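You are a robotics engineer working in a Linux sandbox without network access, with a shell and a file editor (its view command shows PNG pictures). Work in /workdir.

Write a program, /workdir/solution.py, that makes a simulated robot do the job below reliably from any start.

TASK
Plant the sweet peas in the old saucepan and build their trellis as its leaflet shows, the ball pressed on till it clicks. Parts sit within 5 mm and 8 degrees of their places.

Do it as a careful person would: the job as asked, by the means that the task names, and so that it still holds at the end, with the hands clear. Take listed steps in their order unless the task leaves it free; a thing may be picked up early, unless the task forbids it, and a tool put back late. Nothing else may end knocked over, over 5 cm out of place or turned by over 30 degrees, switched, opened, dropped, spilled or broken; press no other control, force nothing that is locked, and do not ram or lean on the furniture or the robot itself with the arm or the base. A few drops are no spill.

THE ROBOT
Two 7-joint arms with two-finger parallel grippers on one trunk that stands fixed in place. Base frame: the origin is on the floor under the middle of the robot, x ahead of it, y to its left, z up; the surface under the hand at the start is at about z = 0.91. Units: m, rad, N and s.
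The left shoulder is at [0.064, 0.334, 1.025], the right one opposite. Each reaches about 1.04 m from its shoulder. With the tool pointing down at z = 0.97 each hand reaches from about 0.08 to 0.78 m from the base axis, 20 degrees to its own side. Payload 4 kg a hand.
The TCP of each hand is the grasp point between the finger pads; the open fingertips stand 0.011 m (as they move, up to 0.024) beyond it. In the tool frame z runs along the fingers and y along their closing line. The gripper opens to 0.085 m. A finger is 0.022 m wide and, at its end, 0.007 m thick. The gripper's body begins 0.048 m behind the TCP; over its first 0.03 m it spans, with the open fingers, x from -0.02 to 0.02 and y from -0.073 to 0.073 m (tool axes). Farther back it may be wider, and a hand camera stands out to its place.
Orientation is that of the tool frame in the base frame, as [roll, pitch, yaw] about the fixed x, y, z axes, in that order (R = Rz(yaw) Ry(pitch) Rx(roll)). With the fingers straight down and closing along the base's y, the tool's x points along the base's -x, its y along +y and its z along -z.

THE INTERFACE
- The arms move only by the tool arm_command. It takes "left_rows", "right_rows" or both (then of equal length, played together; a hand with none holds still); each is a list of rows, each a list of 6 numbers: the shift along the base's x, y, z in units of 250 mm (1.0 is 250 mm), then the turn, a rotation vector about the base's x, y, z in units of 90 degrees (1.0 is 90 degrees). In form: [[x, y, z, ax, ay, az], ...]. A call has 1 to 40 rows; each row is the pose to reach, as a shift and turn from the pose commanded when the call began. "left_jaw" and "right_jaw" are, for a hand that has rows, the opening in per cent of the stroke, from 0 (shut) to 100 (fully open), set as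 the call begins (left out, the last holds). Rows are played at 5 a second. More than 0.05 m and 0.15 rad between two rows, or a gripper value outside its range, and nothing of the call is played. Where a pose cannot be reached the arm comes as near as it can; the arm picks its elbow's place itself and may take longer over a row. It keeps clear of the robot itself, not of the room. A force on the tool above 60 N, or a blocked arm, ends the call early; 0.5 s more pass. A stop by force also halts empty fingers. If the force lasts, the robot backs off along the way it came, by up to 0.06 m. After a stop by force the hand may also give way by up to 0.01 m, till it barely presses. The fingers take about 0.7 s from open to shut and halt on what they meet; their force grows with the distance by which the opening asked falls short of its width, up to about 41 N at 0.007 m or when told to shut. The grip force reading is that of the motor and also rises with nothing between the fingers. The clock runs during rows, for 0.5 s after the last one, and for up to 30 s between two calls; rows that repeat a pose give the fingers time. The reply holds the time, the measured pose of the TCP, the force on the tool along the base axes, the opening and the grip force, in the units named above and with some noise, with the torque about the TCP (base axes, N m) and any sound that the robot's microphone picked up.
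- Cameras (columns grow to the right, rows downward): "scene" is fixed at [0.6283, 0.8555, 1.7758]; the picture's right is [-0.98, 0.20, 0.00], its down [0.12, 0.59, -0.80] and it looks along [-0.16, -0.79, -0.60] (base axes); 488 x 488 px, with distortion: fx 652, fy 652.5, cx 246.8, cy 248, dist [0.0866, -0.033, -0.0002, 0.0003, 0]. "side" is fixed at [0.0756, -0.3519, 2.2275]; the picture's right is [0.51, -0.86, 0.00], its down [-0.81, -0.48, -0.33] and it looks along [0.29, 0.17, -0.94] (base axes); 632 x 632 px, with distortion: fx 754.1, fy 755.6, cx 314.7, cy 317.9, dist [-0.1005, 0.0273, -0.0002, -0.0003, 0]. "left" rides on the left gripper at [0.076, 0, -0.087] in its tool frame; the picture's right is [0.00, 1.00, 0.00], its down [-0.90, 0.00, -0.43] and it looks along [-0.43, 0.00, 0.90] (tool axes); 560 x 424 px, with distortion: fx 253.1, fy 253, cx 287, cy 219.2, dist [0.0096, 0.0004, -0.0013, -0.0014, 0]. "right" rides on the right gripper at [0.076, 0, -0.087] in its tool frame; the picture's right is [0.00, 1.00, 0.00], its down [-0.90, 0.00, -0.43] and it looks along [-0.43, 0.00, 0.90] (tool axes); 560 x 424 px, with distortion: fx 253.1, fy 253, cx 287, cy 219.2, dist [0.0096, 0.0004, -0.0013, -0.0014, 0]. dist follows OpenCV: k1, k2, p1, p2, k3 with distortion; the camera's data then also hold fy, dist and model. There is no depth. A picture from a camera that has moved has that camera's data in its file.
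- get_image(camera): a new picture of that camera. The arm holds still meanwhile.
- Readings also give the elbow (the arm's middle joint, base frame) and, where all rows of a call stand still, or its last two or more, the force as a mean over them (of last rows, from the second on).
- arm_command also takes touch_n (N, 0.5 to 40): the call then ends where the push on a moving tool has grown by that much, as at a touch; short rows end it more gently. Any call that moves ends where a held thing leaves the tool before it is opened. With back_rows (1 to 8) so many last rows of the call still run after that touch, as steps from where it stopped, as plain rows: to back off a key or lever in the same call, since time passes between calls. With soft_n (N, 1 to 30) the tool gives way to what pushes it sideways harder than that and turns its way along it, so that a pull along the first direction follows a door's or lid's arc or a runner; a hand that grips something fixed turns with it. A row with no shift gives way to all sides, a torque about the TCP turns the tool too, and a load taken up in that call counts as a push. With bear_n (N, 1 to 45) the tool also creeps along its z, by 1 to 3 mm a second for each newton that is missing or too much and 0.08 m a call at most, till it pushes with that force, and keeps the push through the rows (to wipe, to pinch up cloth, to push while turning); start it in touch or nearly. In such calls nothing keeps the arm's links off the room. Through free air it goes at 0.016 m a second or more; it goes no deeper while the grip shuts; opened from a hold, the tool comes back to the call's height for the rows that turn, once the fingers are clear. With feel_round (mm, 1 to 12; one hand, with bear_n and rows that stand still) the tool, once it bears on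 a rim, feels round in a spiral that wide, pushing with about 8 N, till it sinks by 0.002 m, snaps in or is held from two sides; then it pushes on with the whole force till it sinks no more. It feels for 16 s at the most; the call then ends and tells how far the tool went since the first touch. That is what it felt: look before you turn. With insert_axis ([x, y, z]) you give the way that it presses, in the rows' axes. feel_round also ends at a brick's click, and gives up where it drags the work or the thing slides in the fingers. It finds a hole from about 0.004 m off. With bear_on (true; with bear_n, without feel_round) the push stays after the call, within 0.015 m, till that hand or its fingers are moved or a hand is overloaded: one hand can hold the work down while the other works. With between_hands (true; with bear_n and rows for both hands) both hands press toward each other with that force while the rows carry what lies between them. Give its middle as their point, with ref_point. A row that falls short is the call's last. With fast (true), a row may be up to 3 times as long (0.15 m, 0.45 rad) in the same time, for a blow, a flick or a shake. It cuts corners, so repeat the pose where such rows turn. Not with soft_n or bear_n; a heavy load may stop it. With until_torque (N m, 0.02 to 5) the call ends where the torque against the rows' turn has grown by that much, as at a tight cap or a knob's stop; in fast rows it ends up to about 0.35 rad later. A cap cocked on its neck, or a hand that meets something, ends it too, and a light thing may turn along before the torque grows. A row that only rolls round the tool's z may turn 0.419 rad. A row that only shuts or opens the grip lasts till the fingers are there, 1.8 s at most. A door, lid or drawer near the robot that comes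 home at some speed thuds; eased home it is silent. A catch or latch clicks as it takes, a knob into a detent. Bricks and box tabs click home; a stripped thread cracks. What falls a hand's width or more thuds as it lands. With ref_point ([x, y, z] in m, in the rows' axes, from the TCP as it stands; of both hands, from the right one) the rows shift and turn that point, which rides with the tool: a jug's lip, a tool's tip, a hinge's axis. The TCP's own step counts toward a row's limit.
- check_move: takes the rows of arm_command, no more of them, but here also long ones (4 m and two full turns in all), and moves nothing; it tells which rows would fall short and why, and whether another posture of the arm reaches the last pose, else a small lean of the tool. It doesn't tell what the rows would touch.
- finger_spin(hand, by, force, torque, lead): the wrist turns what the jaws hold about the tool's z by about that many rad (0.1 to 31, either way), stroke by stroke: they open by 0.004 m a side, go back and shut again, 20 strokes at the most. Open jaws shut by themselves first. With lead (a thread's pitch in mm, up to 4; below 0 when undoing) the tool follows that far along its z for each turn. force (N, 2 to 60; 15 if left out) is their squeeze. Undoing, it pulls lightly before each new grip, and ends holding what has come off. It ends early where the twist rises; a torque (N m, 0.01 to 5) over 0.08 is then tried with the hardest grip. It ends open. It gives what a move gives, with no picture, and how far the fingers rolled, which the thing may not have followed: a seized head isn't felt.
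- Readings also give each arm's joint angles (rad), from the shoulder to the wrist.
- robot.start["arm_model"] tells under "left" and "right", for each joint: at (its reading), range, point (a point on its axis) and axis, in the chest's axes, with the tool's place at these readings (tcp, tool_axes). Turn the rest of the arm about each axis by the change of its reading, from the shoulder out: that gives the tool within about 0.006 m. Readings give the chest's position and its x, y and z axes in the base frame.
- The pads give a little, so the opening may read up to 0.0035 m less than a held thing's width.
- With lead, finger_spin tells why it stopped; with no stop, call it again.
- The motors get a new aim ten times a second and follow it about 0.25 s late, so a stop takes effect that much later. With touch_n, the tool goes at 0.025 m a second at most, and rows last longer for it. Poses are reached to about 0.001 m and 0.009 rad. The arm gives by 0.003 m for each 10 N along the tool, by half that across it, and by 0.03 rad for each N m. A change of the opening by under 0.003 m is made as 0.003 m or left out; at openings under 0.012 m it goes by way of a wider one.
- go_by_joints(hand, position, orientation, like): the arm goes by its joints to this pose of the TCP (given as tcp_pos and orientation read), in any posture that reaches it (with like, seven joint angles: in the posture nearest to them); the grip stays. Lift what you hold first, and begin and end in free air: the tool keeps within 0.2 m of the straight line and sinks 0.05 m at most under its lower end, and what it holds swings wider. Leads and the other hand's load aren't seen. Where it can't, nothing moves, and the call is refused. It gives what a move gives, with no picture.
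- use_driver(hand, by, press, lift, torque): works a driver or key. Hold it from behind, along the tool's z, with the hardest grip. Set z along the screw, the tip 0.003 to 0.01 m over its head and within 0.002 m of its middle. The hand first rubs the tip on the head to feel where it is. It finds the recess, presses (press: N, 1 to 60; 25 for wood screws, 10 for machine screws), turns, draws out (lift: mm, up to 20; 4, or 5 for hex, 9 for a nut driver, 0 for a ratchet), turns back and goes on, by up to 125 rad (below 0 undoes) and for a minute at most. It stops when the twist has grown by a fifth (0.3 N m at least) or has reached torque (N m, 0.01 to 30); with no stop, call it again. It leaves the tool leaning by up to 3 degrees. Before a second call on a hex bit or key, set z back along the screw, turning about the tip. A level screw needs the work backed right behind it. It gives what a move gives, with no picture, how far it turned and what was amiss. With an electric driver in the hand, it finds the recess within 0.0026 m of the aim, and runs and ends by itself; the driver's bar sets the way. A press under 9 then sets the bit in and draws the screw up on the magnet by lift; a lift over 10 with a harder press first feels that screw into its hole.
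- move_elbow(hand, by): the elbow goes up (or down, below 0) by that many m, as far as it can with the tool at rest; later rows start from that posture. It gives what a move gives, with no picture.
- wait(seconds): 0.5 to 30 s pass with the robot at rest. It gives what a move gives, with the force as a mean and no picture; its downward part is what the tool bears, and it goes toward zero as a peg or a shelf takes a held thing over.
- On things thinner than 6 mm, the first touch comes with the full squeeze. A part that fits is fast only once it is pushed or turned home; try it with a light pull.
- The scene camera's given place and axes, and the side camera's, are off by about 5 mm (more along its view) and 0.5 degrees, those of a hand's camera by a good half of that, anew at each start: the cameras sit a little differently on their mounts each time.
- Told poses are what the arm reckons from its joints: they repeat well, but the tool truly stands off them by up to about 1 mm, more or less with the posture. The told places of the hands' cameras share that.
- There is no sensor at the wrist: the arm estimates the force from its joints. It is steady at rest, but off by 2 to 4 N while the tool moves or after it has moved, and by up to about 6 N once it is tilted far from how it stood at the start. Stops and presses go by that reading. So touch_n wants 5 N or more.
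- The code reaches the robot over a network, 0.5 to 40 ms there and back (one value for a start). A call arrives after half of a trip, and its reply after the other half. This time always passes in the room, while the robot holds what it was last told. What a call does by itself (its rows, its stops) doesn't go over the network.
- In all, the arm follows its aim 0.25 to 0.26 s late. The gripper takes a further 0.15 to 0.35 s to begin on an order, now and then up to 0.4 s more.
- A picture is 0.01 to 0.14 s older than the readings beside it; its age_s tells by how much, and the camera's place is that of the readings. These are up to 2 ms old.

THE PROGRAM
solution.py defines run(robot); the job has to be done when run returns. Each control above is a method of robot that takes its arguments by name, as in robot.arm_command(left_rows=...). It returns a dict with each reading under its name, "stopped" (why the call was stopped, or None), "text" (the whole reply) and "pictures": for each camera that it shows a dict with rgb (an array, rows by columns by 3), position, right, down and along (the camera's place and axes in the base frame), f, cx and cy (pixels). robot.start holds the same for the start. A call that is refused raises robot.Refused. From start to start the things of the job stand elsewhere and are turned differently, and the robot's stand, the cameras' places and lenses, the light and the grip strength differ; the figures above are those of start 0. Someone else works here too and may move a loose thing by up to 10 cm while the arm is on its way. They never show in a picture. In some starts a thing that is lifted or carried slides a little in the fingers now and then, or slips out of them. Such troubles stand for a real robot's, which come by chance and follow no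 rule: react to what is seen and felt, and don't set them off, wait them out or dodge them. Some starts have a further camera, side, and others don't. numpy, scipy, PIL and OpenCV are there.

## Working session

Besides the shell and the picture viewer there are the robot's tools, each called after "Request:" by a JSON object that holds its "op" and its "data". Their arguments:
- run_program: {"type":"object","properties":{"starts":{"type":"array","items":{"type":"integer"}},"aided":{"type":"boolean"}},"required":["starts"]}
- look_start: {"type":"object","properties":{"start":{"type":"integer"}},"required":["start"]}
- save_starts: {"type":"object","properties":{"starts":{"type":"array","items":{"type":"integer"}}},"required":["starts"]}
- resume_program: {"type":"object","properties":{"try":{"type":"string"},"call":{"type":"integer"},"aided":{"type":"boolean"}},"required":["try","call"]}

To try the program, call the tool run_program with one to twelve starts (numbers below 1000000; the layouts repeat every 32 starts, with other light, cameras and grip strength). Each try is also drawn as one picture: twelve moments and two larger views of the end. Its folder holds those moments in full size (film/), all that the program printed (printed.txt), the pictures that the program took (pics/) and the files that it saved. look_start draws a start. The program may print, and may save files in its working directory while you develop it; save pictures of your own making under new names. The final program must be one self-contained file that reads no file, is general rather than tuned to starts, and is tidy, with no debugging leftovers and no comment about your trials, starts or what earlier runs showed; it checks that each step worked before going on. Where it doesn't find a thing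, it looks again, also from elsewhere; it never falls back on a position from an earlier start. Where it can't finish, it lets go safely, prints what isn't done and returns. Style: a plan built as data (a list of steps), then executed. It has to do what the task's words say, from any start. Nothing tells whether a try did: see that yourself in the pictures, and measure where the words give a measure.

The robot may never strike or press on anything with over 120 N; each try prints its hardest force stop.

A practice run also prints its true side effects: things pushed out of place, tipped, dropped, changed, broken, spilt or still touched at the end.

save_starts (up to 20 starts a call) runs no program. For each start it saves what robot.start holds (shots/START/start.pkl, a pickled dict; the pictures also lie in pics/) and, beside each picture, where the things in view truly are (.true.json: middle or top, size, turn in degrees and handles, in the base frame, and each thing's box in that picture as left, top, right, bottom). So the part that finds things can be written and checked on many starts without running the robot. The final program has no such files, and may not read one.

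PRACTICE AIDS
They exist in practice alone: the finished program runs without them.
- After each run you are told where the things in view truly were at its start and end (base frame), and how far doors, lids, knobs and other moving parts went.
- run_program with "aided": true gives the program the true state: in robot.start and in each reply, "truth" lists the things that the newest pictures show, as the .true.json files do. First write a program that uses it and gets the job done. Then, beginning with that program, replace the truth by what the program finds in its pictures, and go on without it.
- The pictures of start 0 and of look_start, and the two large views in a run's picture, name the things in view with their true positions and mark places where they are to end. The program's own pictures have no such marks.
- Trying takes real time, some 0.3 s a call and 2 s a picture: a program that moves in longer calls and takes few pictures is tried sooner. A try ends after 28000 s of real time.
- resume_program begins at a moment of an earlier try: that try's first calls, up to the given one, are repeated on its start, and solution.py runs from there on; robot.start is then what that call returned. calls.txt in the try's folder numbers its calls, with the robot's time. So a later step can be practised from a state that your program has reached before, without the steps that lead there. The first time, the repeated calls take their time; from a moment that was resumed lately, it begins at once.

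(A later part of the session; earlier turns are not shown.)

```bash
cd /workdir; cat src/f_mover.py
```

```text
# ---------------------------------------------------------------- moving

STROKE = 0.085
CAMERA = np.array([0.076, 0, -0.087])
LEVERS = np.array([0.7, 0.8, 0.55, 0.6, 0.3, 0.33, 0.12])    # how far each joint swings the hand, per rad
MARGIN = 0.01                                                # kept to spare on free paths
HAND_BULK = np.array([(0, 0, z, 0.046, 0.008) for z in (-0.12, -0.17, -0.22, -0.27)]
                     + [(0, y, z, r, 0.008) for z, r in ((-0.065, 0.04), (-0.012, 0.034)) for y in (-0.036, 0.036)]
                     + [(0.072, 0, -0.1, 0.034, 0.008), (0.055, 0, -0.155, 0.052, 0.008)])
NO_LOAD = np.zeros((0, 5))


def other(hand):
    return HANDS[hand == "left"]


def travel(a, b):
    return np.linalg.norm((a - b) * (LEVERS + 0.2), axis=-1)


def load_spheres(shape, in_tool):
    points = place(in_tool, shape.sparse)
    return np.c_[points, np.full((len(points), 2), (0.004, 0.006))]


def along(tools, spacing):
    """Tool poses on the straight ways between these, no farther apart than the spacing."""
    result = [tools[0]]
    for a, b in zip(tools, tools[1:]):
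        count = int(np.linalg.norm(difference(a, b) * (1, 1, 1, 0.2, 0.2, 0.2)) / spacing) + 1
        result += [between(a, b, (k + 1) / count) for k in range(count)]
    return np.array(result)


class Pathfinder:
    """Grows two trees of free ways in joint space till they meet, then straightens the path."""

    def __init__(self, arm, allowed, random):
        self.arm, self.allowed, self.random = arm, allowed, random

    @staticmethod
    def steps(a, b):
        return np.linspace(a, b, int(np.abs(b - a) @ LEVERS / 0.025) + 2)[1:]

    def free(self, a, b):
        postures = self.steps(a, b)
        return all(self.allowed(postures[k::4]).all() for k in (1, 3, 0, 2) if k < len(postures))

    def extend(self, tree, aim, branch=None):
        """Grow a branch (the nearest, if none is given) toward an aim; returns it, or None if it is stuck."""
        branch = branch or tree[travel(np.array([b[-1] for b in tree]), aim).argmin()]
        postures = self.steps(branch[-1], aim)
        for first in range(0, len(postures), 6):
            good = self.allowed(postures[first:first + 6])
            if not good.all():
                postures = postures[:int(0.75 * (first + good.argmin()))]
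                break
        if len(postures):
            tree.append(branch + [postures[-1]])
            return tree[-1]
        return None

    def sprout(self, end):
        """A tree that begins with the straight ways out of a tight spot."""
        tree, tool = [[end]], self.arm.forward(end[None])[0][0]
        for way in (Z, -tool[:3, 2], Z - tool[:3, 2], Z - X, Z + Y - X):
            branch = [end]
            for distance in (0.03, 0.07, 0.12, 0.18, 0.25):
                (aim,), (reached,) = self.arm.follow(branch[-1][None], shifted(tool, distance * unit(way)))
                branch = reached and self.arm.slack(aim) > 0.04 and self.extend(tree, aim, branch)
                if not branch or (branch[-1] != aim).any():
                    break
        return tree

    def between(self, start, goal):
        if self.free(start, goal):
            return [start, goal]
        trees = [self.sprout(start), self.sprout(goal)]
        for attempt in range(500):
            tree, facing = trees[attempt % 2], trees[1 - attempt % 2]
            near = tree[self.random.integers(len(tree))][-1]
            near = near + self.random.random() ** 2 * (facing[0][0] - near)
            aim = near + self.random.normal(0, self.random.uniform(0.05, 0.3 + attempt / 500), 7) * (1 - LEVERS / 2)
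            branch = self.extend(tree, np.clip(aim, self.arm.low + 0.06, self.arm.high - 0.06))
            answer = branch and self.extend(facing, branch[-1])
            if answer and (answer[-1] == branch[-1]).all():
                path = branch + answer[-2::-1]
                return self.straighten(path[::-1] if attempt % 2 else path)
        return None

    def straighten(self, path):
        for _ in range(3):
            short = [0]
            while short[-1] < len(path) - 1:
                short.append(next(k for k in range(len(path) - 1, short[-1], -1)
                                  if k == short[-1] + 1 or self.free(path[short[-1]], path[k])))
            path = [path[k] for k in short]
            for k in range(1, len(path) - 1):
                legs = travel(np.array(path[k - 1:k + 1]), np.array(path[k:k + 2]))
                straight = path[k - 1] + legs[0] / legs.sum() * (path[k + 1] - path[k - 1])
                for share in [0.5, 0.25] + [0.7 * joint for joint in np.eye(7)]:
                    nearer = path[k] + share * (straight - path[k])
                    if travel(nearer, path[k]) > 0.04 and self.free(path[k - 1], nearer) and self.free(nearer, path[k + 1]):
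                        path[k] = nearer
        return path


class Mover:
    """The robot's readings, cameras and moves."""

    def __init__(self, robot, room):
        self.robot, self.room, self.readings = robot, room, robot.start
        self.arms = {hand: Arm(robot.start, hand) for hand in HANDS}
        self.mounts = {hand: np.eye(4) for hand in HANDS}
        self.loads = {hand: NO_LOAD for hand in HANDS}
        self.least_widths = {hand: 0.0 for hand in HANDS}
        self.snapped = False
        self.random = np.random.default_rng(0)

    def tool(self, hand):
        rotation = Rotation.from_euler("xyz", self.readings[hand + "_orientation"]).as_matrix()
        return pose(self.readings[hand + "_tcp_pos"], rotation)

    def posture(self, hand):
        return np.array(self.readings[hand + "_joint angles"])

    def width(self, hand):
        return float(np.clip(self.readings[hand + "_width"], 0, STROKE))

    def body(self, hand):
        return self.arms[hand].spheres(self.posture(hand)[None], hand_spheres(self.width(hand)))[0]

    def bulk(self, hand, postures=None):
        """The arm as a few large spheres, now or in each of these postures."""
        postures = self.posture(hand)[None] if postures is None else postures
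        return self.arms[hand].spheres(postures, np.vstack([HAND_BULK, self.loads[hand][::6] + (0, 0, 0, 0.01, 0)]))

    def view(self, hand):
        picture = self.robot.get_image(camera=hand)["pictures"][hand]
        return View(picture, hand, self.mounts[hand], np.vstack([self.body(h) for h in HANDS]))

    def take_load(self, hand, spheres):
        self.loads[hand] = spheres
        self.least_widths[hand] = self.width(hand) - 0.006 if len(spheres) else 0.0

    def call(self, control, **arguments):
        """Use a control of the robot; returns why it was stopped, if it was."""
        try:
            self.readings = getattr(self.robot, control)(**arguments)
        except self.robot.Refused as refusal:
            raise NoRoom(f"the robot refused a move: {refusal}") from refusal
        self.snapped |= bool(re.search("heard:.*(snap|click)", self.readings["text"]))
        for hand in HANDS:
            if len(self.loads[hand]) and ("left the tool" in (self.readings["stopped"] or "")
                                          or self.width(hand) < self.least_widths[hand]):
                self.take_load(hand, NO_LOAD)
                raise Slipped(f"the part slipped out of the {hand} hand")
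        return self.readings["stopped"]

    def jaw(self, hand, width):
        opening = float(np.clip(100 * width / STROKE, 0, 100))
        return self.call("arm_command", **{hand + "_rows": [[0.0] * 6], hand + "_jaw": opening})

    def line(self, hand, goal, speed=0.1, **options):
        """Move straight; returns why the move was stopped, if it was."""
        step = difference(self.tool(hand), goal)
        count = int(min(max(np.linalg.norm(step[:3]) / (0.2 * speed), np.linalg.norm(step[3:]) / 0.1), 39)) + 1
        rows = np.outer(np.arange(1, count + 1) / count, step / np.repeat([0.25, np.pi / 2], 3))
        return self.call("arm_command", **{hand + "_rows": rows.tolist()}, **options)

    def feel(self, hand, goal, speed, force=6):
        """Go to a pose unless something bears against it, through a passing rub; returns the way that is left."""
        left = np.inf
        for _ in range(6):
            touched = self.line(hand, goal, speed, touch_n=force)
            left, before = np.linalg.norm(difference(self.tool(hand), goal)[:3]), left
            if not touched:
                return 0.0
            if left < 0.002 or left > before - 0.001:
                break
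        return left

    def rise(self, hand, height):
        """Go straight up toward a height, as far as the arm and the room allow."""
        arm, start, posture = self.arms[hand], self.tool(hand), self.posture(hand)[None]
        at_tool = np.vstack([hand_spheres(self.width(hand)), self.loads[hand]])
        others, goal = np.vstack([self.bulk(other(hand))[0], MAST]), start

        def spare(q):
            return min(self.room.gap(arm.spheres(q, at_tool))[0], apart(self.bulk(hand, q), others)[0])

        least = min(spare(posture), 0) - 0.002
        while goal[2, 3] < height:
            posture, (reached,) = arm.follow(posture, shifted(goal, 0.01 * Z))
            if not reached or arm.slack(posture) < 0.03 or spare(posture) < least:
                break
            goal = shifted(goal, 0.01 * Z)
        if goal is not start:
            self.line(hand, goal)

    def routes(self, hand, tools, margin=0.0):
        """Arm postures along straight moves through these tool poses: (postures, room to spare)."""
        arm = self.arms[hand]
        tools = along(tools, 0.04)
        route = arm.postures(tools[0])[:, None]
        for tool in tools[1:]:
            if len(route):
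                q, reached = arm.follow(route[:, -1], tool)
                route = np.concatenate([route, q[:, None]], 1)[reached & (arm.slack(q) > 0.05)]
        if not len(route):
            return route, np.zeros(0)
        links = arm.link_spheres(arm.forward(route.reshape(-1, 7))[1])
        fixed = MAST + [(*self.arms[other(hand)].shoulder + z * Z, 0.06, 0.04) for z in (0, 0.1, 0.2, 0.3)]
        spare = np.minimum(self.room.gap(links), apart(links, fixed)).reshape(route.shape[:2]).min(1)
        keep = spare > margin
        return route[keep], np.minimum(spare, 0.15 * arm.slack(route).min(1))[keep]

    def path(self, hand, goal):
        """Postures from here to a goal, with free and straight ways between them in joint space."""
        arm, load = self.arms[hand], self.loads[hand]
        at_tool = np.vstack([hand_spheres(self.width(hand)), load])
        others = np.vstack([self.bulk(other(hand))[0], MAST])

        def spare(postures):
            """Room to the things and the robot; the hand stays off the table, and a load low over it."""
            spheres = arm.spheres(postures, at_tool)
            lowest = (spheres[..., 2] - spheres[..., 3])[:, len(arm.LINKS):].min(1)
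            x, _, z = spheres[:, -len(load):, :3].mean(1).T
            return np.c_[self.room.gap(spheres), apart(self.bulk(hand, postures), others), lowest - TABLE - 0.07,
                         np.minimum(x - front, TABLE + 0.52 - z) if len(load) else np.ones(len(x))]

        def allowed(postures):
            """Near an end that is itself tight, less room is asked for."""
            gained = widening * np.abs(postures[:, None] - ends) @ LEVERS
            return (spare(postures) > np.minimum((at_ends + gained[..., None]).min(1), MARGIN)).all(1)

        ends = np.array([self.posture(hand), goal])
        for widening, inset in ((0.06, 0.06), (0.02, 0.02), (0.008, -0.06)):
            front = self.room.back - TABLE_DEPTH + inset
            at_ends = spare(ends) - (0.002, 0.002, 0.01, 0.02)
            path = Pathfinder(arm, allowed, self.random).between(*ends)
            if path:
                return path
        return None

    def swing(self, hand, start, goal):
        """Go by the joints, in pieces that keep the tool near a straight line."""
        tools = self.arms[hand].forward(np.linspace(start, goal, 17))[0]
        points, largest = tools[:, :3, 3], np.abs(goal - start).max()
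        if largest < 0.003:
            return
        if np.linalg.norm(points - np.linspace(points[0], points[-1], 17), axis=1).max() < 0.1 \
                and points[:, 2].min() > points[[0, -1], 2].min() - 0.03 and largest < 1.1:
            with warnings.catch_warnings():
                warnings.filterwarnings("ignore", "Gimbal lock")
                orientation = Rotation.from_matrix(tools[-1, :3, :3]).as_euler("xyz").tolist()
            try:
                stopped = self.call("go_by_joints", hand=hand, position=points[-1].tolist(), orientation=orientation,
                                    like=goal.tolist())
            except NoRoom:
                stopped = largest < 0.15 and self.line(hand, tools[-1])
            if stopped:
                raise Trouble(f"the {hand} arm was {stopped}")
            if largest < 0.15 or np.abs(difference(self.tool(hand), tools[-1])).max() < 0.03:
                return
        self.swing(hand, start, (start + goal) / 2)
        self.swing(hand, (start + goal) / 2, goal)

    def go(self, hand, route, may_ask=True, lookout=lambda: None):
        """Go to the first posture of a route, with a lookout before each leg; the other arm makes way for all of it."""
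        sweep = np.vstack(self.bulk(hand, route))
        if apart(self.bulk(other(hand)), sweep) < MARGIN and may_ask:
            self.make_way(other(hand), sweep)
        path = self.path(hand, route[0])
        if path is None and may_ask:
            self.make_way(other(hand), np.vstack(self.bulk(hand, np.linspace(self.posture(hand), route[0], 6))))
            path = self.path(hand, route[0])
        if path is None:
            raise NoRoom(f"no free way for the {hand} arm")
        for start, goal in zip(path, path[1:]):
            lookout()
            self.swing(hand, start, goal)

    def take_up(self, hand, options, sweep=NO_LOAD, may_ask=False):
        """Go to one of these (cost, tool pose), the cheapest with the way there counted in."""
        at_tool = np.vstack([hand_spheres(self.width(hand)), self.loads[hand]])
        others = np.vstack([MAST, sweep] + ([] if may_ask else [self.bulk(other(hand))[0]]))
        found, count = [], 0
        for cost, tool in options:
            if apart(carry(tool[None], HAND_BULK), others) > MARGIN \
                    and self.room.gap(carry(tool[None], at_tool)) > 1.5 * MARGIN:
                routes, spare = self.routes(hand, [tool], MARGIN)
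                if len(routes):
                    clear = apart(self.bulk(hand, routes[:, 0]), others)
                    costs = cost + travel(routes[:, 0], self.posture(hand)) - 20 * np.minimum(spare, clear)
                    if clear.max() > 1.5 * MARGIN:
                        best = np.where(clear > 1.5 * MARGIN, costs, np.inf).argmin()
                        found.append((costs[best], routes[best]))
                        count += 1
            if count == 40:
                break
        for _, route in sorted(found, key=lambda option: option[0])[:3]:
            try:
                return self.go(hand, route, may_ask)
            except NoRoom:
                continue
        raise NoRoom(f"no free place for the {hand} hand")

    def make_way(self, hand, sweep):
        side, here = SIDES[hand], self.tool(hand)
        tools = [shifted(pointing(azimuth, tilt, above), (x, side * y, z)) for x, y, z, azimuth, tilt, above
                 in product((0.24, 0.33), (0.2, 0.3, 0.4), np.arange(1.12, 1.7, 0.12), (-40, 0, 40), (15, 60), (0, 1))]
        tools += [shifted(here, (-x, side * y, z)) for x, y, z in product((0, 0.06, 0.12), repeat=3)]
        options = [(np.linalg.norm(difference(here, tool) * (2, 2, 2, 0.5, 0.5, 0.5)), tool) for tool in tools]
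        options.sort(key=lambda option: option[0])
        try:
            self.take_up(hand, options, sweep + (0, 0, 0, 0.03, 0))
        except NoRoom:
            self.take_up(hand, options, sweep)

    def park(self, hand):
        """Take a hand well clear of everything."""
        things = [np.c_[place(t.frame, t.shape.sparse[::10]), np.full((len(t.shape.sparse[::10]), 2), (0.05, 0))]
                  for t in self.room.things if t.frame is not None]
        if things and apart(self.bulk(hand), np.vstack(things)) < 0:
            self.make_way(hand, np.vstack(things))

    def watch(self, hand, *aim, **options):
        self.aim_camera(hand, *aim, **options)
        return self.view(hand)

    def aim_camera(self, hand, points, distance, dislike, sweep=NO_LOAD, ignore=(), may_ask=False):
        """Turn a camera on these points from a direction that is little disliked and that nothing blocks."""
        points = np.reshape(points, (-1, 3))
        middle = (points.min(0) + points.max(0)) / 2
        blocking = self.bulk(other(hand))[0, :0 if may_ask else None] if sweep is NO_LOAD else self.body(other(hand))
        here = self.tool(hand)
        options = []
        for azimuth, elevation, farther in product(range(0, 360, 15), (10, 25, 40, 55, 70), (1, 1.3, 1.7)):
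            toward = polar(np.cos(np.radians(elevation)), azimuth, np.sin(np.radians(elevation)))
            eye = middle + farther * distance * toward
            if np.linalg.norm(eye - self.arms[hand].shoulder) > 0.9 or dislike(azimuth, elevation) > 10:
                continue
            hidden = 1 - self.room.in_sight(eye, points, np.vstack([blocking, MAST]), ignore).mean()
            for roll in range(0, 360, 90):
                tool = pointing(azimuth + 180, 90 - elevation, False) @ turn(Z, roll) @ turn(Y, 10)
                tool = shifted(tool, eye - place(tool, CAMERA))
                cost = dislike(azimuth, elevation) + 8 * hidden + 3 * (farther - 1)
                options.append((cost + 0.3 * np.linalg.norm(difference(here, tool)[3:]), tool))
        self.take_up(hand, sorted(options, key=lambda option: option[0]), sweep, may_ask)
```

```bash
cd /workdir; cat src/g_plan.py src/h_eyes.py
```

```text
# ---------------------------------------------------------------- the plan

@dataclass
class Grip:
    """A way to hold a part: the tool's pose in the part's frame, the opening, and how little it is liked."""
    tool: np.ndarray
    width: float
    cost: float


def pinch(point, width, depth, cost, azimuth, tilt, camera_above, roll=0):
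    """The grip whose fingertips reach that deep beyond a point of the part."""
    tool = pose(point) @ pointing(azimuth, tilt, camera_above) @ turn(Z, roll)
    return Grip(tool @ pose((0, 0, depth - fingertip(width))), width, cost)


def hoop_grips(sleeve):
    """By a sleeve, or else by the ring between two sleeves; the fingers close along a radius."""
    grips = [pinch(polar(CIRCLE, 0, 0.0125), sleeve, 0.003, abs(tilt - 50) / 20 + 0.3 * (not above), way, tilt, above)
             for way, tilt, above in product((90, -90), (30, 40, 50, 60, 68), (0, 1))]
    return grips + [pinch(polar(CIRCLE, a, 0.004 + 0.009 * np.sin(np.radians(tilt))), 0.007, 0, 1.0, a + way, tilt, above)
                    for a, way, tilt, above in product((30, 60, 90), (90, -90), (0, 20, 40), (0, 1))]


def standing(height=0.0):
    return pose((0, 0, TABLE + height))


def lying(height, middle, tilt=90):
    return standing(height) @ turn(Y, tilt) @ pose((0, 0, -middle))


@dataclass(eq=False)
class Thing:
    name: str
    shape: Shape
    period: int            # degrees after which it is the same again; 0 if it is round
    rests: list            # how it is laid out, then how else it can come to rest
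    grips: list = ()
    looks: Shape = None    # what the cameras look for, if not its shape
    frame: np.ndarray = None
    slot: np.ndarray = None    # its pose in the rack's frame, while it stands there
    placed: bool = False
    failures: list = field(default_factory=list)    # the hands that found no way to it

    def __post_init__(self):
        self.looks = self.looks or self.shape

    def alike(self, spacing=15):
        """The turns about its axis that leave it the same."""
        return [turn(Z, a) for a in range(0, 360, self.period or spacing)]


@dataclass
class Step:
    """Put one of the parts at its seat in the pan's frame; it meets its mates at the height of entry above that."""
    name: str
    parts: list
    mates: list
    seat: np.ndarray
    entry: float
    drop: float = -0.002   # the fingers let go that far above the seat; below 0, they feel for it
    snaps: bool = False

    def entry_pose(self, pan):
        """Where the part has to be as it meets its mates."""
        nominal = pan.frame @ shifted(self.seat, self.entry * Z)
        if len(self.mates) == 3:
            tips = np.array([place(cane.frame, CANE_LENGTH * Z) for cane in self.mates])
            spokes = place(inverse(nominal), tips) - place(inverse(nominal), tips.mean(0))
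            yaw = np.mean([(heading(spoke) + 60) % 120 - 60 for spoke in spokes])
            return pose(tips.mean(0), nominal[:3, :3]) @ turn(Z, yaw)
        return nominal if self.mates[0] is pan else self.mates[0].frame @ pose(PEG_TOP * Z)


@dataclass
class Target:
    """Poses in which a part may arrive, how deep it sinks from there, and how high above them it is brought."""
    entries: list
    depth: float
    hover: float


def make_plan():
    """The things on the table, and the leaflet's steps."""
    seedling_grips = [pinch((0, 0, 0.05), 0.038, 0.012, 0, 0, 0, False)] \
        + [pinch((0, 0, 0.052), 0.038, 0.007, tilt / 15, 0, tilt, above) for tilt, above in product((25, 50), (0, 1))]
    label_grips = [pinch((0, 0, 0.083), 0.016, 0.003, abs(tilt - 45) / 40 + abs(askew) / 15 + above + way / 60,
                         way + askew, tilt, above) for way, askew, tilt, above
                   in product((0, 180), range(0, -35, -5), range(32, 69, 6), (0, 1))]
    cane_grips = [pinch((0, 0, 0.183), 0.008, depth, abs(tilt - 55) / 20 + 0.5 * above + (depth < 0.01), 0, tilt, above)
                  for depth, tilt, above in product((0.011, 0.004), (45, 60, 75), (0, 1))]
    dome_grips = [pinch(dome_leg(0, 55), 0.007, 0.01, abs(tilt - 45) / 20, 180, tilt, above)
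                  for tilt, above in product((30, 45, 60), (0, 1))]
    ball_grips = [pinch((0, 0, BALL_NECK), 0.03, depth, abs(tilt - 60) / 30 + abs(roll) / 30 + (depth < 0.008), 0, tilt, above, roll)
                  for depth, tilt, above, roll in product((0.008, 0.004), (45, 60, 75, 88), (0, 1), (0, -25, 25))]
    ball_grips += [pinch((0, 0, BALL_NECK), 0.03, 0.008, 3, 0, 90, 0, 0)] + [pinch((0, 0, 0.02), 0.0395, 0.008, 3, 0, 90, 0, roll) for roll in (-90, 90)]

    pan = Thing("saucepan", PAN, 360, [standing()], looks=ALL_MARKS)
    rack = Thing("rack", RACK, 180, [standing()])
    seedlings = [Thing(f"seedling {n}", SEEDLING, 0, [standing(), lying(0.0165, 0.036, 88)], seedling_grips)
                 for n in (1, 2, 3)]
    label = Thing("label", LABEL, 360, [standing(0.005), lying(0.0022, 0.047)], label_grips)
    canes = [Thing(f"cane {n}", CANE, 0, [standing(0.005), lying(0.011, LOW_BEAD, 87)], cane_grips) for n in (1, 2, 3)]
    blue = Thing("blue hoop", BLUE_HOOP, 120, [standing()], hoop_grips(0.0244))
    white = Thing("white hoop", WHITE_HOOP, 120, [standing()], hoop_grips(0.0186))
    top = Thing("dome", DOME, 120, [standing()], dome_grips)
    ball = Thing("ball", BALL, 0, [lying(BALL_RADIUS, BALL_NECK), standing()], ball_grips)

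    feet = SOIL - FERRULE_DEPTH
    dome_seat = feet + CANE_LENGTH - SOCKET_DEPTH
    steps = [*(Step(f"plant seedling {n}", seedlings, [pan], pose(hole - HOLE_DEPTH * Z), HOLE_DEPTH, drop=0.002)
               for n, hole in enumerate(HOLES, 1)),
             Step("stand the label in its slot", [label], [pan], pose(SLOT - SLOT_DEPTH * Z), SLOT_DEPTH),
             *(Step(f"stand cane {n} in its ferrule", canes, [pan], pose(ferrule - FERRULE_DEPTH * Z), FERRULE_DEPTH)
               for n, ferrule in enumerate(FERRULES, 1)),
             Step("slide on the blue hoop", [blue], canes, pose((feet + LOW_BEAD) * Z), CANE_LENGTH - LOW_BEAD),
             Step("slide on the white hoop", [white], canes, pose((feet + HIGH_BEAD) * Z), CANE_LENGTH - HIGH_BEAD),
             Step("set the dome on the canes", [top], canes, pose(dome_seat * Z), SOCKET_DEPTH),
             Step("press on the ball", [ball], [top], pose((dome_seat + PEG_FOOT) * Z), PEG_TOP - PEG_FOOT, snaps=True)]
    return [pan, rack, *canes, label, blue, white, top, ball, *seedlings], steps


# ---------------------------------------------------------------- finding things

TOP = ((0.2, 0.75), (-0.68, 0.3))        # the part of the table that is searched
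# hand, the middle of what it looks at, and the camera's azimuth and elevation as seen from there
SURVEY = [("left", (0.45, 0.0), 170, 70), ("right", (0.45, -0.38), 170, 70),
          ("left", (0.58, -0.15), 90, 70), ("right", (0.58, -0.38), 110, 70),
          ("left", (0.36, -0.2), 90, 55), ("right", (0.4, -0.45), 130, 70),
          ("left", (0.55, -0.35), 70, 55), ("left", (0.5, 0.1), 120, 70)]
IN_FINGERS = (0.004, 0.001, 0.004, 0.02, 0.08, 0.04)       # how a part may slide and turn, in the tool's axes
CALIBRATION = {"left": [(180, 70), (120, 40), (75, 55), (200, 40)], "right": [(180, 70), (200, 40), (255, 55), (150, 45)]}


def near_to(azimuth, elevation):
    """A dislike of camera directions that grows with their distance from this one."""
    return lambda a, e: (abs((a - azimuth + 180) % 360 - 180) * np.cos(np.radians(elevation)) + abs(e - elevation)) / 10


def around(frame, reach):
    return [(max(low, middle - reach), min(high, middle + reach)) for middle, (low, high) in zip(frame[:2, 3], TOP)]


class Eyes:
    """Keeps the places of the things up to date."""

    def __init__(self, mover, room):
        self.mover, self.room = mover, room
        self.pan, self.rack = room.things[:2]

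    def heed(self, views, *but):
        for view in views:
            view.heed([thing for thing in self.room.things
                       if thing.frame is not None and (thing not in but or thing.shape is PAN)])

    @staticmethod
    def resting(thing, frame, doubt=0.01):
        """A guess for a thing that rests on something level."""
        leaning = {CANE: 0.02, LABEL: 0.01, BALL: 0.15}.get(thing.shape, 0.002)
        turning = 0.03 if thing.shape is LABEL and frame[2, 2] > 0.9 else 0.3
        return Guess(thing.looks, frame, (doubt, doubt, 0.0001, leaning, leaning, turning))

    def find(self, thing, views, area, fallen=False):
        """Search an area for a thing; tells whether it was found."""
        self.heed(views, thing)
        twins = [t.frame for t in self.room.things if t.shape is thing.shape and t is not thing and t.frame is not None]
        guesses = []
        for rest in thing.rests[:None if fallen else 1]:
            upright = rest[2, 2] > 0.9
            yaws = range(-60, 60, 5) if upright and thing.period in (120, 360) else \
                [0] if upright and not thing.period else range(0, 180 if upright else 360, 10)
            for score, frame in search(thing.looks, [rest], yaws, views, area):
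                guess = self.resting(thing, frame)
                if score > 0.25:
                    fit([guess], views)
                    if guess.quality > 0.5 and all(np.linalg.norm((guess.frame - t)[:3, 3]) > 0.02 for t in twins):
                        guesses.append((score * guess.quality, guess.frame))
        if guesses:
            thing.frame = max(guesses, key=lambda guess: guess[0])[1]
            if thing.shape in (BLUE_HOOP, WHITE_HOOP):
                self.find_sleeves(thing, views)
        return bool(guesses)

    def find_sleeves(self, hoop, views):
        guesses = [self.resting(hoop, hoop.frame @ turn(Z, a)) for a in range(0, 120, 8)]
        for guess in guesses:
            fit([guess], views, reaches=(4, 2.5))
        hoop.frame = max(guesses, key=lambda guess: guess.share).frame

    @staticmethod
    def find_in_fingers(shape, tool, in_tool, width, views):
        """The best guess for a held part; that it has not moved in the fingers is believed more readily."""
        pads = tool @ pose((fingertip(width) - 0.006) * Z)
        frames = [tool @ in_tool] + (search_fingers(shape, pads, tool @ in_tool, views) if shape is not SEEDLING else [])
        guesses = [Guess(shape, frame, IN_FINGERS, pads) for frame in frames]
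        for guess in guesses:
            fit([guess], views)
        best = max(guesses, key=lambda guess: guess.share)
        return best if best.share > guesses[0].share + 0.06 else guesses[0]

    def find_racked(self, thing, views, fallen):
        """Find a cane or the label in the rack; tells whether it is there."""
        if self.rack.frame is None or thing.shape not in (CANE, LABEL):
            return False
        self.heed(views, thing)
        self.rack.frame = self.rack.frame @ turn(Z, 180 * (self.rack.frame[0, 0] < 0))
        free = [slot for slot in RACK_SLOTS if all(t.slot is not slot for t in self.room.things)]
        guesses = [self.resting(thing, self.rack.frame @ slot, 0.004) for slot in free]
        for guess in guesses:
            fit([guess], views)
        best = max(range(len(free)), key=lambda k: guesses[k].quality)
        if guesses[best].quality > (0.2 if len(free) == 1 and not fallen else 0.5):
            thing.frame, thing.slot = guesses[best].frame, free[best]
        return thing.slot is not None

    def confirm(self, thing, views, doubt=0.01):
        """Refine a thing's place if it is still about where it was. What stands in the rack counts as one thing."""
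        racked = [t for t in self.room.things if t.slot is not None]
        if thing in racked or (thing is self.rack and racked):
            self.heed(views, *racked)
            shape = Shape([(colour, place(t.slot, corners)) for t in racked for colour, corners in t.shape.pieces])
            guess = Guess(shape, self.rack.frame, (doubt, doubt, 0.0001, 0.003, 0.003, 10 * doubt), pose(thing.frame[:3, 3]))
            thing = self.rack
        else:
            self.heed(views, thing)
            guess = self.resting(thing, thing.frame, doubt)
        fit([guess], views)
        if guess.quality > 0.4:
            self.move(thing, guess.frame)
        return guess.quality > 0.4

    def move(self, thing, frame):
        """Note a thing's new place; what stands in it goes along."""
        for part in self.room.things:
            if thing is self.rack and part.slot is not None:
                part.frame = frame @ part.slot
            if thing is self.pan and part.placed:
                part.frame = frame @ inverse(thing.frame) @ part.frame
        thing.frame = frame

    def look_round(self, things, views=(), least=0, fallen=False):
        """Look from one place after another till all these things are found."""
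        views = list(views)
        for count, (hand, target, azimuth, elevation) in enumerate(SURVEY, 1):
            if len(self.mover.loads[hand]):
                hand = other(hand)
            try:
                views.append(self.mover.watch(hand, (*target, TABLE + 0.05), 0.4, near_to(azimuth, elevation),
                                              ignore=self.room.things, may_ask=True))
            except Trouble as trouble:
                print(f"One look is left out: {trouble}.")
            if count >= least and all([self.spot(thing, views, TOP, fallen) for thing in things]):
                return views
        raise Trouble("not found: " + ", ".join(thing.name for thing in things if thing.frame is None))

    def spot(self, thing, views, area, fallen):
        """Whether a thing's place is known, or can be told from these views."""
        return thing.frame is not None or self.find_racked(thing, views, fallen) \
            or (fallen or thing.shape is not LABEL) and self.find(thing, views, area, fallen)

    def find_again(self, thing, views, fallen=False):
        """Find a thing that is not where it was: near there first, then anywhere."""
        lost = [thing]
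        if thing.slot is not None:
            lost = [self.rack] + [t for t in self.room.things if t.slot is not None]
        stood = lost[0].frame
        for hand in HANDS:
            if np.linalg.norm((self.mover.tool(hand) - stood)[:2, 3]) < 0.3:
                self.mover.rise(hand, TABLE + max(t.shape.high[2] for t in lost) + 0.08)
        try:
            views = views + [self.mover.watch(self.free_hand(stood[1, 3]), (*stood[:2, 3], TABLE + 0.05), 0.36,
                                              near_to(170, 70), ignore=lost, may_ask=True)]
        except NoRoom as trouble:
            print(f"One look is left out: {trouble}.")
        for t in lost:
            t.frame = t.slot = None
        if not all([self.spot(t, views, around(stood, 0.15), fallen) for t in lost]):
            views = self.look_round(lost, views, fallen=True)
        if thing is self.pan:
            found, thing.frame = thing.frame, stood
            self.move(thing, found)
        self.confirm(thing, views)

    def find_at(self, part, frames):
        """Find a part close to one of these poses, if need be with a look from elsewhere; tells whether it is there."""
        views = [self.mover.view(hand) for hand in HANDS]
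        for azimuth in (150, 210, None):
            self.heed(views, part)
            guesses = [Guess(part.looks, frame, (0.003, 0.003, 0.004, 0.04, 0.04, 0.05)) for frame in frames]
            for guess in guesses:
                fit([guess], views)
            best = max(guesses, key=lambda guess: guess.share + 0.05 * (guess is guesses[0]))
            if best.quality > 0.45:
                part.frame = best.frame
                return True
            if azimuth:
                views.append(self.mover.watch(HANDS[azimuth > 180], place(frames[0], part.shape.middle), 0.26,
                                              near_to(azimuth, 40), ignore=[part], may_ask=True))
        return False

    def find_missing(self, but):
        missing = [thing for thing in self.room.things if thing.frame is None and thing is not but]
        if missing:
            self.look_round(missing, fallen=True)

    def free_hand(self, y):
        """The hand on that side of the table, unless it holds something."""
        hand = HANDS[bool(y < -0.12)]
        return other(hand) if len(self.mover.loads[hand]) else hand

    def survey(self):
        """Find everything from above, then learn from close looks at the pan how the cameras sit."""
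        mover, room = self.mover, self.room
        views = [mover.view(hand) for hand in HANDS]
        room.measure(views)
        for hand in HANDS:
            tool = mover.tool(hand)
            mover.line(hand, shifted(tool @ turn(Y, -20), max(room.floor + 0.05 - tool[2, 3], 0) * Z))
        views = self.look_round(room.things, views, least=2)
        room.floor = TABLE
        for hand, directions in CALIBRATION.items():
            views += [mover.watch(hand, place(self.pan.frame, FERRULES), 0.24, near_to(*direction), may_ask=True)
                      for direction in directions]
        sharp = [thing for thing in room.things if thing.shape in (PAN, BLUE_HOOP, WHITE_HOOP, DOME)]
        self.heed(views, *sharp)
        mover.mounts = fit([self.resting(thing, thing.frame) for thing in sharp], views, calibrate=True)
        for view in views:
            view.frame = view.told @ mover.mounts[view.hand]
        room.measure(views)
        for thing in room.things:
            if thing.slot is None:
                self.confirm(thing, views)
```

```bash
cd /workdir; cat src/i_job.py
```

```text
# ---------------------------------------------------------------- the job

OPEN = 0.014              # how much wider than a part the fingers open
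BACK = pose((0, 0, -0.045))
NUDGES = [np.zeros(3)] * 2 + [polar(0.0012, a) for a in (0, 180, 90, 270)]
TRIES = 12


@dataclass
class Held:
    part: Thing
    hand: str
    in_tool: np.ndarray
    width: float
    slot: np.ndarray       # where it stood in the rack, if it did
    awkward: bool          # whether it has to be put aside and taken anew


class Planner:
    """Chooses hands, grips and ways. A way is its cost and a list of tool poses."""

    def __init__(self, mover, room):
        self.mover, self.room = mover, room
        self.pan, self.rack = room.things[:2]

    def hand_gap(self, tools, at_tool, ignore=()):
        return self.room.gap(carry(along(tools, 0.012), at_tool), ignore).min()

    def ways_to_take(self, part, grip, lift):
        """Before the part, at it, and lifted."""
        opened, shut = hand_spheres(grip.width + OPEN), hand_spheres(grip.width)
        for same in part.alike():
            hold = part.frame @ same @ grip.tool
            if hold[2, 2] > 0.05 or self.room.gap(carry(hold[None], opened)) < 0:
                continue
            for before in (hold @ BACK, shifted(hold, 0.07 * Z)):
                tools = [before, hold, shifted(hold, lift * Z)]
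                spare = min(self.hand_gap(tools[:1], opened) - 0.002, self.hand_gap(tools[:2], opened),
                            self.hand_gap(tools[1:], shut, [part]))
                if spare > 0:
                    yield 150 * max(0.006 - spare, 0), tools
                    break

    def ways_to_put(self, part, in_tool, width, target):
        """High over the target, at its entry, seated, and let go."""
        opened, shut = hand_spheres(width + OPEN / 2), hand_spheres(width)
        for frame in target.entries:
            entry = frame @ inverse(in_tool)
            high, seated = shifted(entry, target.hover * Z), shifted(entry, -target.depth * Z)
            if seated[2, 2] > 0.3 or self.room.gap(carry(seated[None], opened), [part]) < 0:
                continue
            spare = min(self.hand_gap([high], shut, [part]) - 0.002, self.hand_gap([high, seated], shut, [part]))
            stood, part.frame = part.frame, seated @ in_tool
            for away in (seated @ BACK, shifted(seated, 0.07 * Z)):
                leaving = min(self.hand_gap([away], opened) - 0.002, self.hand_gap([seated, away], opened))
                if leaving > 0:
                    break
            part.frame = stood
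            if min(spare, leaving) > 0:
                yield 150 * max(0.006 - min(spare, leaving), 0), [high, entry, seated, away]

    def with_routes(self, hand, ways):
        """(cost, tool poses, postures) for each posture in which an arm can go these ways."""
        options = []
        for cost, tools in ways:
            across = max(-SIDES[hand] * place(tools[1], -0.2 * Z)[1], 0)
            options += [(cost + 5 * across + 40 * max(0.03 - room, 0), tools, route)
                        for route, room in zip(*self.mover.routes(hand, tools))]
        return options

    def choose(self, part, target, lift, leeway):
        """The best hand, grip and way of taking a part such that it can be put at a target, or None."""
        self.room.leeway, best = leeway, (np.inf,)
        for grip in sorted(part.grips, key=lambda grip: grip.cost):
            if grip.cost + 0.8 > best[0]:
                break
            takes = list(self.ways_to_take(part, grip, lift))
            puts = list(self.ways_to_put(part, inverse(grip.tool), grip.width, target)) if takes else []
            for hand in HANDS if puts else ():
                first = self.with_routes(hand, takes)
                second = self.with_routes(hand, puts) if first else []
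                ends = np.array([route[0] for _, _, route in second])
                for cost, tools, route in first if second else ():
                    total = grip.cost + cost + 0.25 * travel(route[0], self.mover.posture(hand)) \
                        + np.min([option[0] for option in second] + 0.5 * travel(ends, route[-1])) \
                        + 1.5 * part.failures.count(hand)
                    best = min(best, (total, hand, grip, tools, route), key=lambda option: option[0])
        return best[1:] or None

    def way_to_put(self, held, target):
        """The best tool poses and postures for putting the held part at a target."""
        for self.room.leeway in [leeway for leeway in LEEWAYS if leeway >= self.room.leeway]:
            options = self.with_routes(held.hand, self.ways_to_put(held.part, held.in_tool, held.width, target))
            if options:
                here = self.mover.posture(held.hand)
                return min(options, key=lambda option: option[0] + 0.5 * travel(option[2][0], here))[1:]
        raise NoRoom(f"the {held.part.name} cannot be put there as it is held")

    def in_pan(self, step, part):
        """The step's seat as a target."""
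        entry, low = step.entry_pose(self.pan), step.mates[0] is self.pan
        return Target([entry @ same for same in part.alike()], step.entry - max(step.drop, 0), 0.06 if low else 0.035)

    def aside(self, part, slot):
        """A target where a part can wait: its slot in the rack, or else the most open spot of the table."""
        if slot is not None:
            return Target([self.rack.frame @ slot @ pose(SLOT_DEPTH * Z) @ same for same in part.alike()], SLOT_DEPTH, 0.02)
        room = self.room
        spots = np.array(list(product(np.arange(max(0.28, room.back - 0.33), room.back - 0.13, 0.01),
                                      np.arange(room.wall + 0.14, room.wall + 0.66, 0.01))))
        others = np.vstack([place(t.frame, t.shape.sparse) for t in room.things if t is not part and t.frame is not None])
        spot = spots[cKDTree(others[:, :2]).query(spots)[0].argmax()]
        rest = part.rests[-1 if part.shape in (CANE, LABEL) else 0]
        return Target([pose((*spot, 0)) @ turn(Z, yaw) @ rest @ same for yaw in range(0, 360, 20)
                       for same in (part.alike(30) if rest[2, 2] < 0.9 else [np.eye(4)])], 0.0, 0.06)


class Gardener:
    """Carries out the steps."""

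    def __init__(self, robot):
        self.room = Room()
        self.room.things, self.steps = make_plan()
        self.pan = self.room.things[0]
        self.mover = Mover(robot, self.room)
        self.eyes = Eyes(self.mover, self.room)
        self.planner = Planner(self.mover, self.room)
        self.held = None

    def choose(self, step):
        """The part for a step and how to take it; also whether it has to be put aside and taken anew."""
        planner = self.planner
        parts = sorted((part for part in step.parts if not part.placed),
                       key=lambda part: np.linalg.norm((part.frame - self.pan.frame)[:2, 3]))
        for (leeway, aside), part in product([(0, False), (0.002, False), (0, True), (0.004, False), (0.004, True)], parts):
            target = planner.aside(part, None) if aside else planner.in_pan(step, part)
            stuck = np.linalg.norm((part.frame - step.entry_pose(self.pan))[:2, 3]) < 0.015
            lift = max(0.065 if part.shape is CANE else 0.05, stuck * ((step.entry_pose(self.pan) - part.frame)[2, 3] + 0.01))
            choice = planner.choose(part, target, lift, leeway)
            if choice:
                return (part, aside, *choice)
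        raise Trouble(f"no grip fits the {parts[0].name}")

    def take(self, step):
        """Pick up a part for this step."""
        mover = self.mover
        for _ in range(5):
            part, aside, hand, grip, tools, route = self.choose(step)
            part.failures.append(hand)
            mover.jaw(hand, grip.width + OPEN)
            mover.go(hand, route)
            part.failures.pop()
            expected, views = part.frame, [mover.view(hand)]
            if not self.eyes.confirm(part, views, 0.0015):
                print(f"The {part.name} is not where it was; looking for it.")
                self.eyes.find_again(part, views + [mover.view(other(hand))])
                continue
            change = difference(tools[1], part.frame @ inverse(expected) @ tools[1])
            if np.linalg.norm(change[:3]) < 0.005:
                break
        else:
            raise Trouble(f"the {part.name} does not stay where it is seen")
        before, hold, lifted = (shifted(tool, change[:3]) for tool in tools)
        mover.line(hand, before)
        if mover.feel(hand, hold, 0.025, 8) > 0.002:
            mover.line(hand, before)
            raise Trouble(f"the fingers met something on their way to the {part.name}")
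        mover.jaw(hand, grip.width - 0.008 if part.shape is SEEDLING else 0)
        if abs(mover.width(hand) - grip.width) > 0.004:
            mover.jaw(hand, grip.width + OPEN)
            mover.line(hand, before)
            raise Trouble(f"the fingers did not close on the {part.name}")
        self.held = Held(part, hand, inverse(hold) @ part.frame, mover.width(hand), part.slot, aside)
        mover.take_load(hand, load_spheres(part.shape, self.held.in_tool))
        part.frame = part.slot = None
        mover.line(hand, lifted, speed=0.04)

    def observe(self, step, route):
        """Bring the other hand's camera to where it sees the part meet its mates, across the first camera's view."""
        hand, entry = self.held.hand, step.entry_pose(self.pan)
        points = place(entry, [polar(CIRCLE, a) for a in CANE_ANGLES] if len(step.mates) == 3 else [(0, 0, 0)])
        own = heading(place(self.mover.tool(hand), CAMERA) - entry[:3, 3])
        wanted = 40 if step.mates[0] is self.pan else 20

        def dislike(azimuth, elevation):
            return abs(elevation - wanted) / 20 + 3 * np.cos(np.radians(azimuth - own)) ** 2

        self.mover.jaw(other(hand), STROKE)
        try:
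            self.mover.aim_camera(other(hand), np.vstack([points, points + 0.015 * Z]), 0.24, dislike,
                                  np.vstack(self.mover.bulk(hand, route)))
        except NoRoom:
            print("The second camera finds no good place; going on with what it sees.")

    def measure(self, mates=(), hands=HANDS):
        """Find the held part and its mates in new pictures; returns how each point of the part has moved."""
        held, views = self.held, [self.mover.view(hand) for hand in hands]
        tool, shape = self.mover.tool(held.hand), held.part.shape
        self.eyes.heed(views, *mates)
        part = self.eyes.find_in_fingers(shape, tool, held.in_tool, held.width, views)
        guesses = [Guess(mate.looks, mate.frame, (0.002, 0.002, 0.0005, *[0.002 if mate is self.pan else 0.015] * 2, 0.02))
                   for mate in mates]
        fit([part] + guesses, views)
        moves = place(part.frame, shape.sparse) - place(tool @ held.in_tool, shape.sparse)
        if len(hands) == 1 and (part.quality < 0.4 or np.linalg.norm(moves, axis=1).max() < 0.015):
            return 0 * moves
        if part.quality < 0.3:
            raise Trouble(f"the {held.part.name} cannot be made out in the fingers")
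        held.in_tool = inverse(tool) @ part.frame
        self.mover.loads[held.hand] = load_spheres(shape, held.in_tool)
        if mates and max(guess.quality for guess in guesses) < 0.2:
            self.eyes.find_again(self.pan, views)
            raise Moved("the saucepan was not where it had been")
        for mate, guess in zip(mates, guesses):
            mate.frame = guess.frame
        return moves

    def check_grip(self, mates=(), hands=HANDS):
        """Measure; if the part has slid in the fingers, lift it by as much as it has sunk and plan anew."""
        moves, hand = self.measure(mates, hands), self.held.hand
        if np.linalg.norm(moves, axis=1).max() > 0.007:
            self.mover.rise(hand, self.mover.tool(hand)[2, 3] - moves[:, 2].min())
            raise Moved(f"the {self.held.part.name} has slid in the fingers")

    def carry(self, target):
        """Bring the held part over a target, with an eye on the grip; returns the way down and the arm's route."""
        hand = self.held.hand
        tools, route = self.planner.way_to_put(self.held, target)
        self.mover.go(hand, route, lookout=partial(self.check_grip, hands=[hand]))
        return tools, route

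    def aim(self, step, height):
        """The tool's pose that brings the held part, with the least turn, to this height above its entry."""
        held = self.held
        entry, now = step.entry_pose(self.pan), self.mover.tool(held.hand) @ held.in_tool
        same = max(held.part.alike(1), key=lambda same: np.trace(now[:3, :3].T @ (entry @ same)[:3, :3]))
        return shifted(entry @ same @ inverse(held.in_tool), height * Z)

    def line_up(self, step):
        """Hold the part just above its entry, and correct that till the cameras agree."""
        for _ in range(4):
            self.mover.line(self.held.hand, self.aim(step, 0.01), speed=0.05)
            self.check_grip(step.mates)
            if np.linalg.norm(difference(self.mover.tool(self.held.hand), self.aim(step, 0.01))[:2]) < 0.0012:
                break

    def insert(self, step):
        """Lower the part onto its seat; where it catches, look again and try a little to the side."""
        mover, hand = self.mover, self.held.hand
        mover.snapped = False
        for nudge in NUDGES:
            self.line_up(step)
            above, inside, seated = (shifted(self.aim(step, height), nudge) for height in (0.004, -0.007, step.drop - step.entry))
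            mover.line(hand, above, speed=0.02)
            if mover.feel(hand, inside, 0.006) < 0.003:
                self.press(seated) if step.snaps else mover.feel(hand, seated, 0.02)
            if step.snaps and mover.snapped:
                return
            self.measure(step.mates)
            height = (mover.tool(hand) - self.aim(step, -step.entry))[2, 3]
            if not step.snaps and self.is_seated(step, self.held.part, mover.tool(hand) @ self.held.in_tool):
                return
            mover.line(hand, shifted(mover.tool(hand), (step.entry + 0.004 - height) * Z), speed=0.02)
        raise Trouble(f"the {self.held.part.name} does not go into its place")

    def is_seated(self, step, part, frame):
        seat = shifted(step.entry_pose(self.pan), -step.entry * Z)
        misses = [difference(seat @ same, frame) for same in part.alike(2)]
        miss = min(misses, key=lambda miss: np.linalg.norm(miss[3:]))
        return np.linalg.norm(miss[:3]) < (0.009 if part.shape is SEEDLING else 0.005) and np.linalg.norm(miss[3:]) < 0.14

    def press(self, seated):
        """Press the held part on, harder each time till it snaps, and ease off again."""
        mover, hand = self.mover, self.held.hand
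        for force in (18, 24, 30):
            goal = shifted(seated, -0.0009 * force * Z)
            if not mover.snapped and not mover.line(hand, goal, speed=0.008, touch_n=force):
                mover.line(hand, shifted(mover.tool(hand), (mover.tool(hand) - goal)[:3, 3]), speed=0.02)

    def let_go(self, away):
        """Open the fingers and draw them back by this much."""
        mover, held = self.mover, self.held
        mover.line(held.hand, shifted(mover.tool(held.hand), 0.001 * Z), speed=0.005)
        held.part.frame, self.held = mover.tool(held.hand) @ held.in_tool, None
        mover.take_load(held.hand, NO_LOAD)
        mover.jaw(held.hand, held.width + OPEN / 2)
        goal = shifted(mover.tool(held.hand), away)
        if mover.feel(held.hand, goal, 0.025, 8) > 0.01:
            mover.jaw(held.hand, held.width + 2 * OPEN)
            mover.feel(held.hand, goal, 0.025, 8)

    def put(self, step):
        """Bring the held part to its seat and leave it there."""
        (_, _, seated, away), route = self.carry(self.planner.in_pan(step, self.held.part))
        self.observe(step, route)
        self.check_grip(step.mates)
        self.insert(step)
        self.let_go((away - seated)[:3, 3])

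    def put_aside(self):
        """Set the held part down, so that it can be taken anew."""
        mover, held = self.mover, self.held
        (_, entry, seated, away), _ = self.carry(self.planner.aside(held.part, held.slot))
        self.check_grip(hands=[held.hand])
        mover.line(held.hand, shifted(entry, 0.015 * Z), speed=0.05)
        if mover.feel(held.hand, shifted(seated, -0.002 * Z), 0.015) > 0.015:
            mover.line(held.hand, shifted(entry, 0.03 * Z), speed=0.05)
            held.slot = None
            raise Trouble(f"the {held.part.name} met something as it was put aside")
        self.let_go((away - seated)[:3, 3])

    def check(self, step, part, hand):
        """See where a part that has left a hand has come to rest; tells whether that is its seat."""
        seat = shifted(step.entry_pose(self.pan), -step.entry * Z)
        if np.linalg.norm((part.frame - seat)[:2, 3]) < 0.02:
            same = max(part.alike(1), key=lambda same: np.trace(part.frame[:3, :3].T @ (seat @ same)[:3, :3]))
            if self.eyes.find_at(part, [seat @ same, part.frame]):
                part.placed = self.is_seated(step, part, part.frame)
                if part.placed and part.shape is SEEDLING:
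                    self.pan.looks = SMALL_MARKS
                return part.placed
        self.eyes.find_again(part, [self.mover.view(hand)], fallen=True)
        return False

    def attempt(self, step):
        """Take a part, unless one is held, and put it in its seat or aside; tells whether the step is done."""
        self.eyes.find_missing(self.held and self.held.part)
        try:
            if not self.held:
                self.take(step)
            held = self.held
            self.put_aside() if held.awkward else self.put(step)
        except Slipped:
            held = self.held
            print(f"The {held.part.name} has slipped out of the fingers.")
            self.let_go(np.zeros(3))
        return self.check(step, held.part, held.hand)

    def carry_out(self, step):
        """Do one step, and set right what goes wrong on the way."""
        for _ in range(TRIES):
            try:
                if self.attempt(step):
                    return
            except Trouble as trouble:
                print(f"Step '{step.name}': {trouble}.")
                if self.held and not isinstance(trouble, Moved):
                    self.held.awkward = True
        raise Trouble(f"step '{step.name}' keeps failing")

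    def clear_away(self):
        """Set down what is still held, and take both hands away from the work."""
        for action in [self.put_aside] * bool(self.held) + [partial(self.mover.park, hand) for hand in HANDS]:
            try:
                action()
            except Trouble as trouble:
                print(f"While clearing away: {trouble}.")

    def work(self):
        left = list(self.steps)
        try:
            self.eyes.survey()
            while left:
                self.carry_out(left[0])
                left.pop(0)
        except Trouble as trouble:
            print(f"Giving up: {trouble}.")
        self.clear_away()
        print("Not done: " + "; ".join(step.name for step in left) + "." if left else "All steps are done.")


def run(robot):
    Gardener(robot).work()
```

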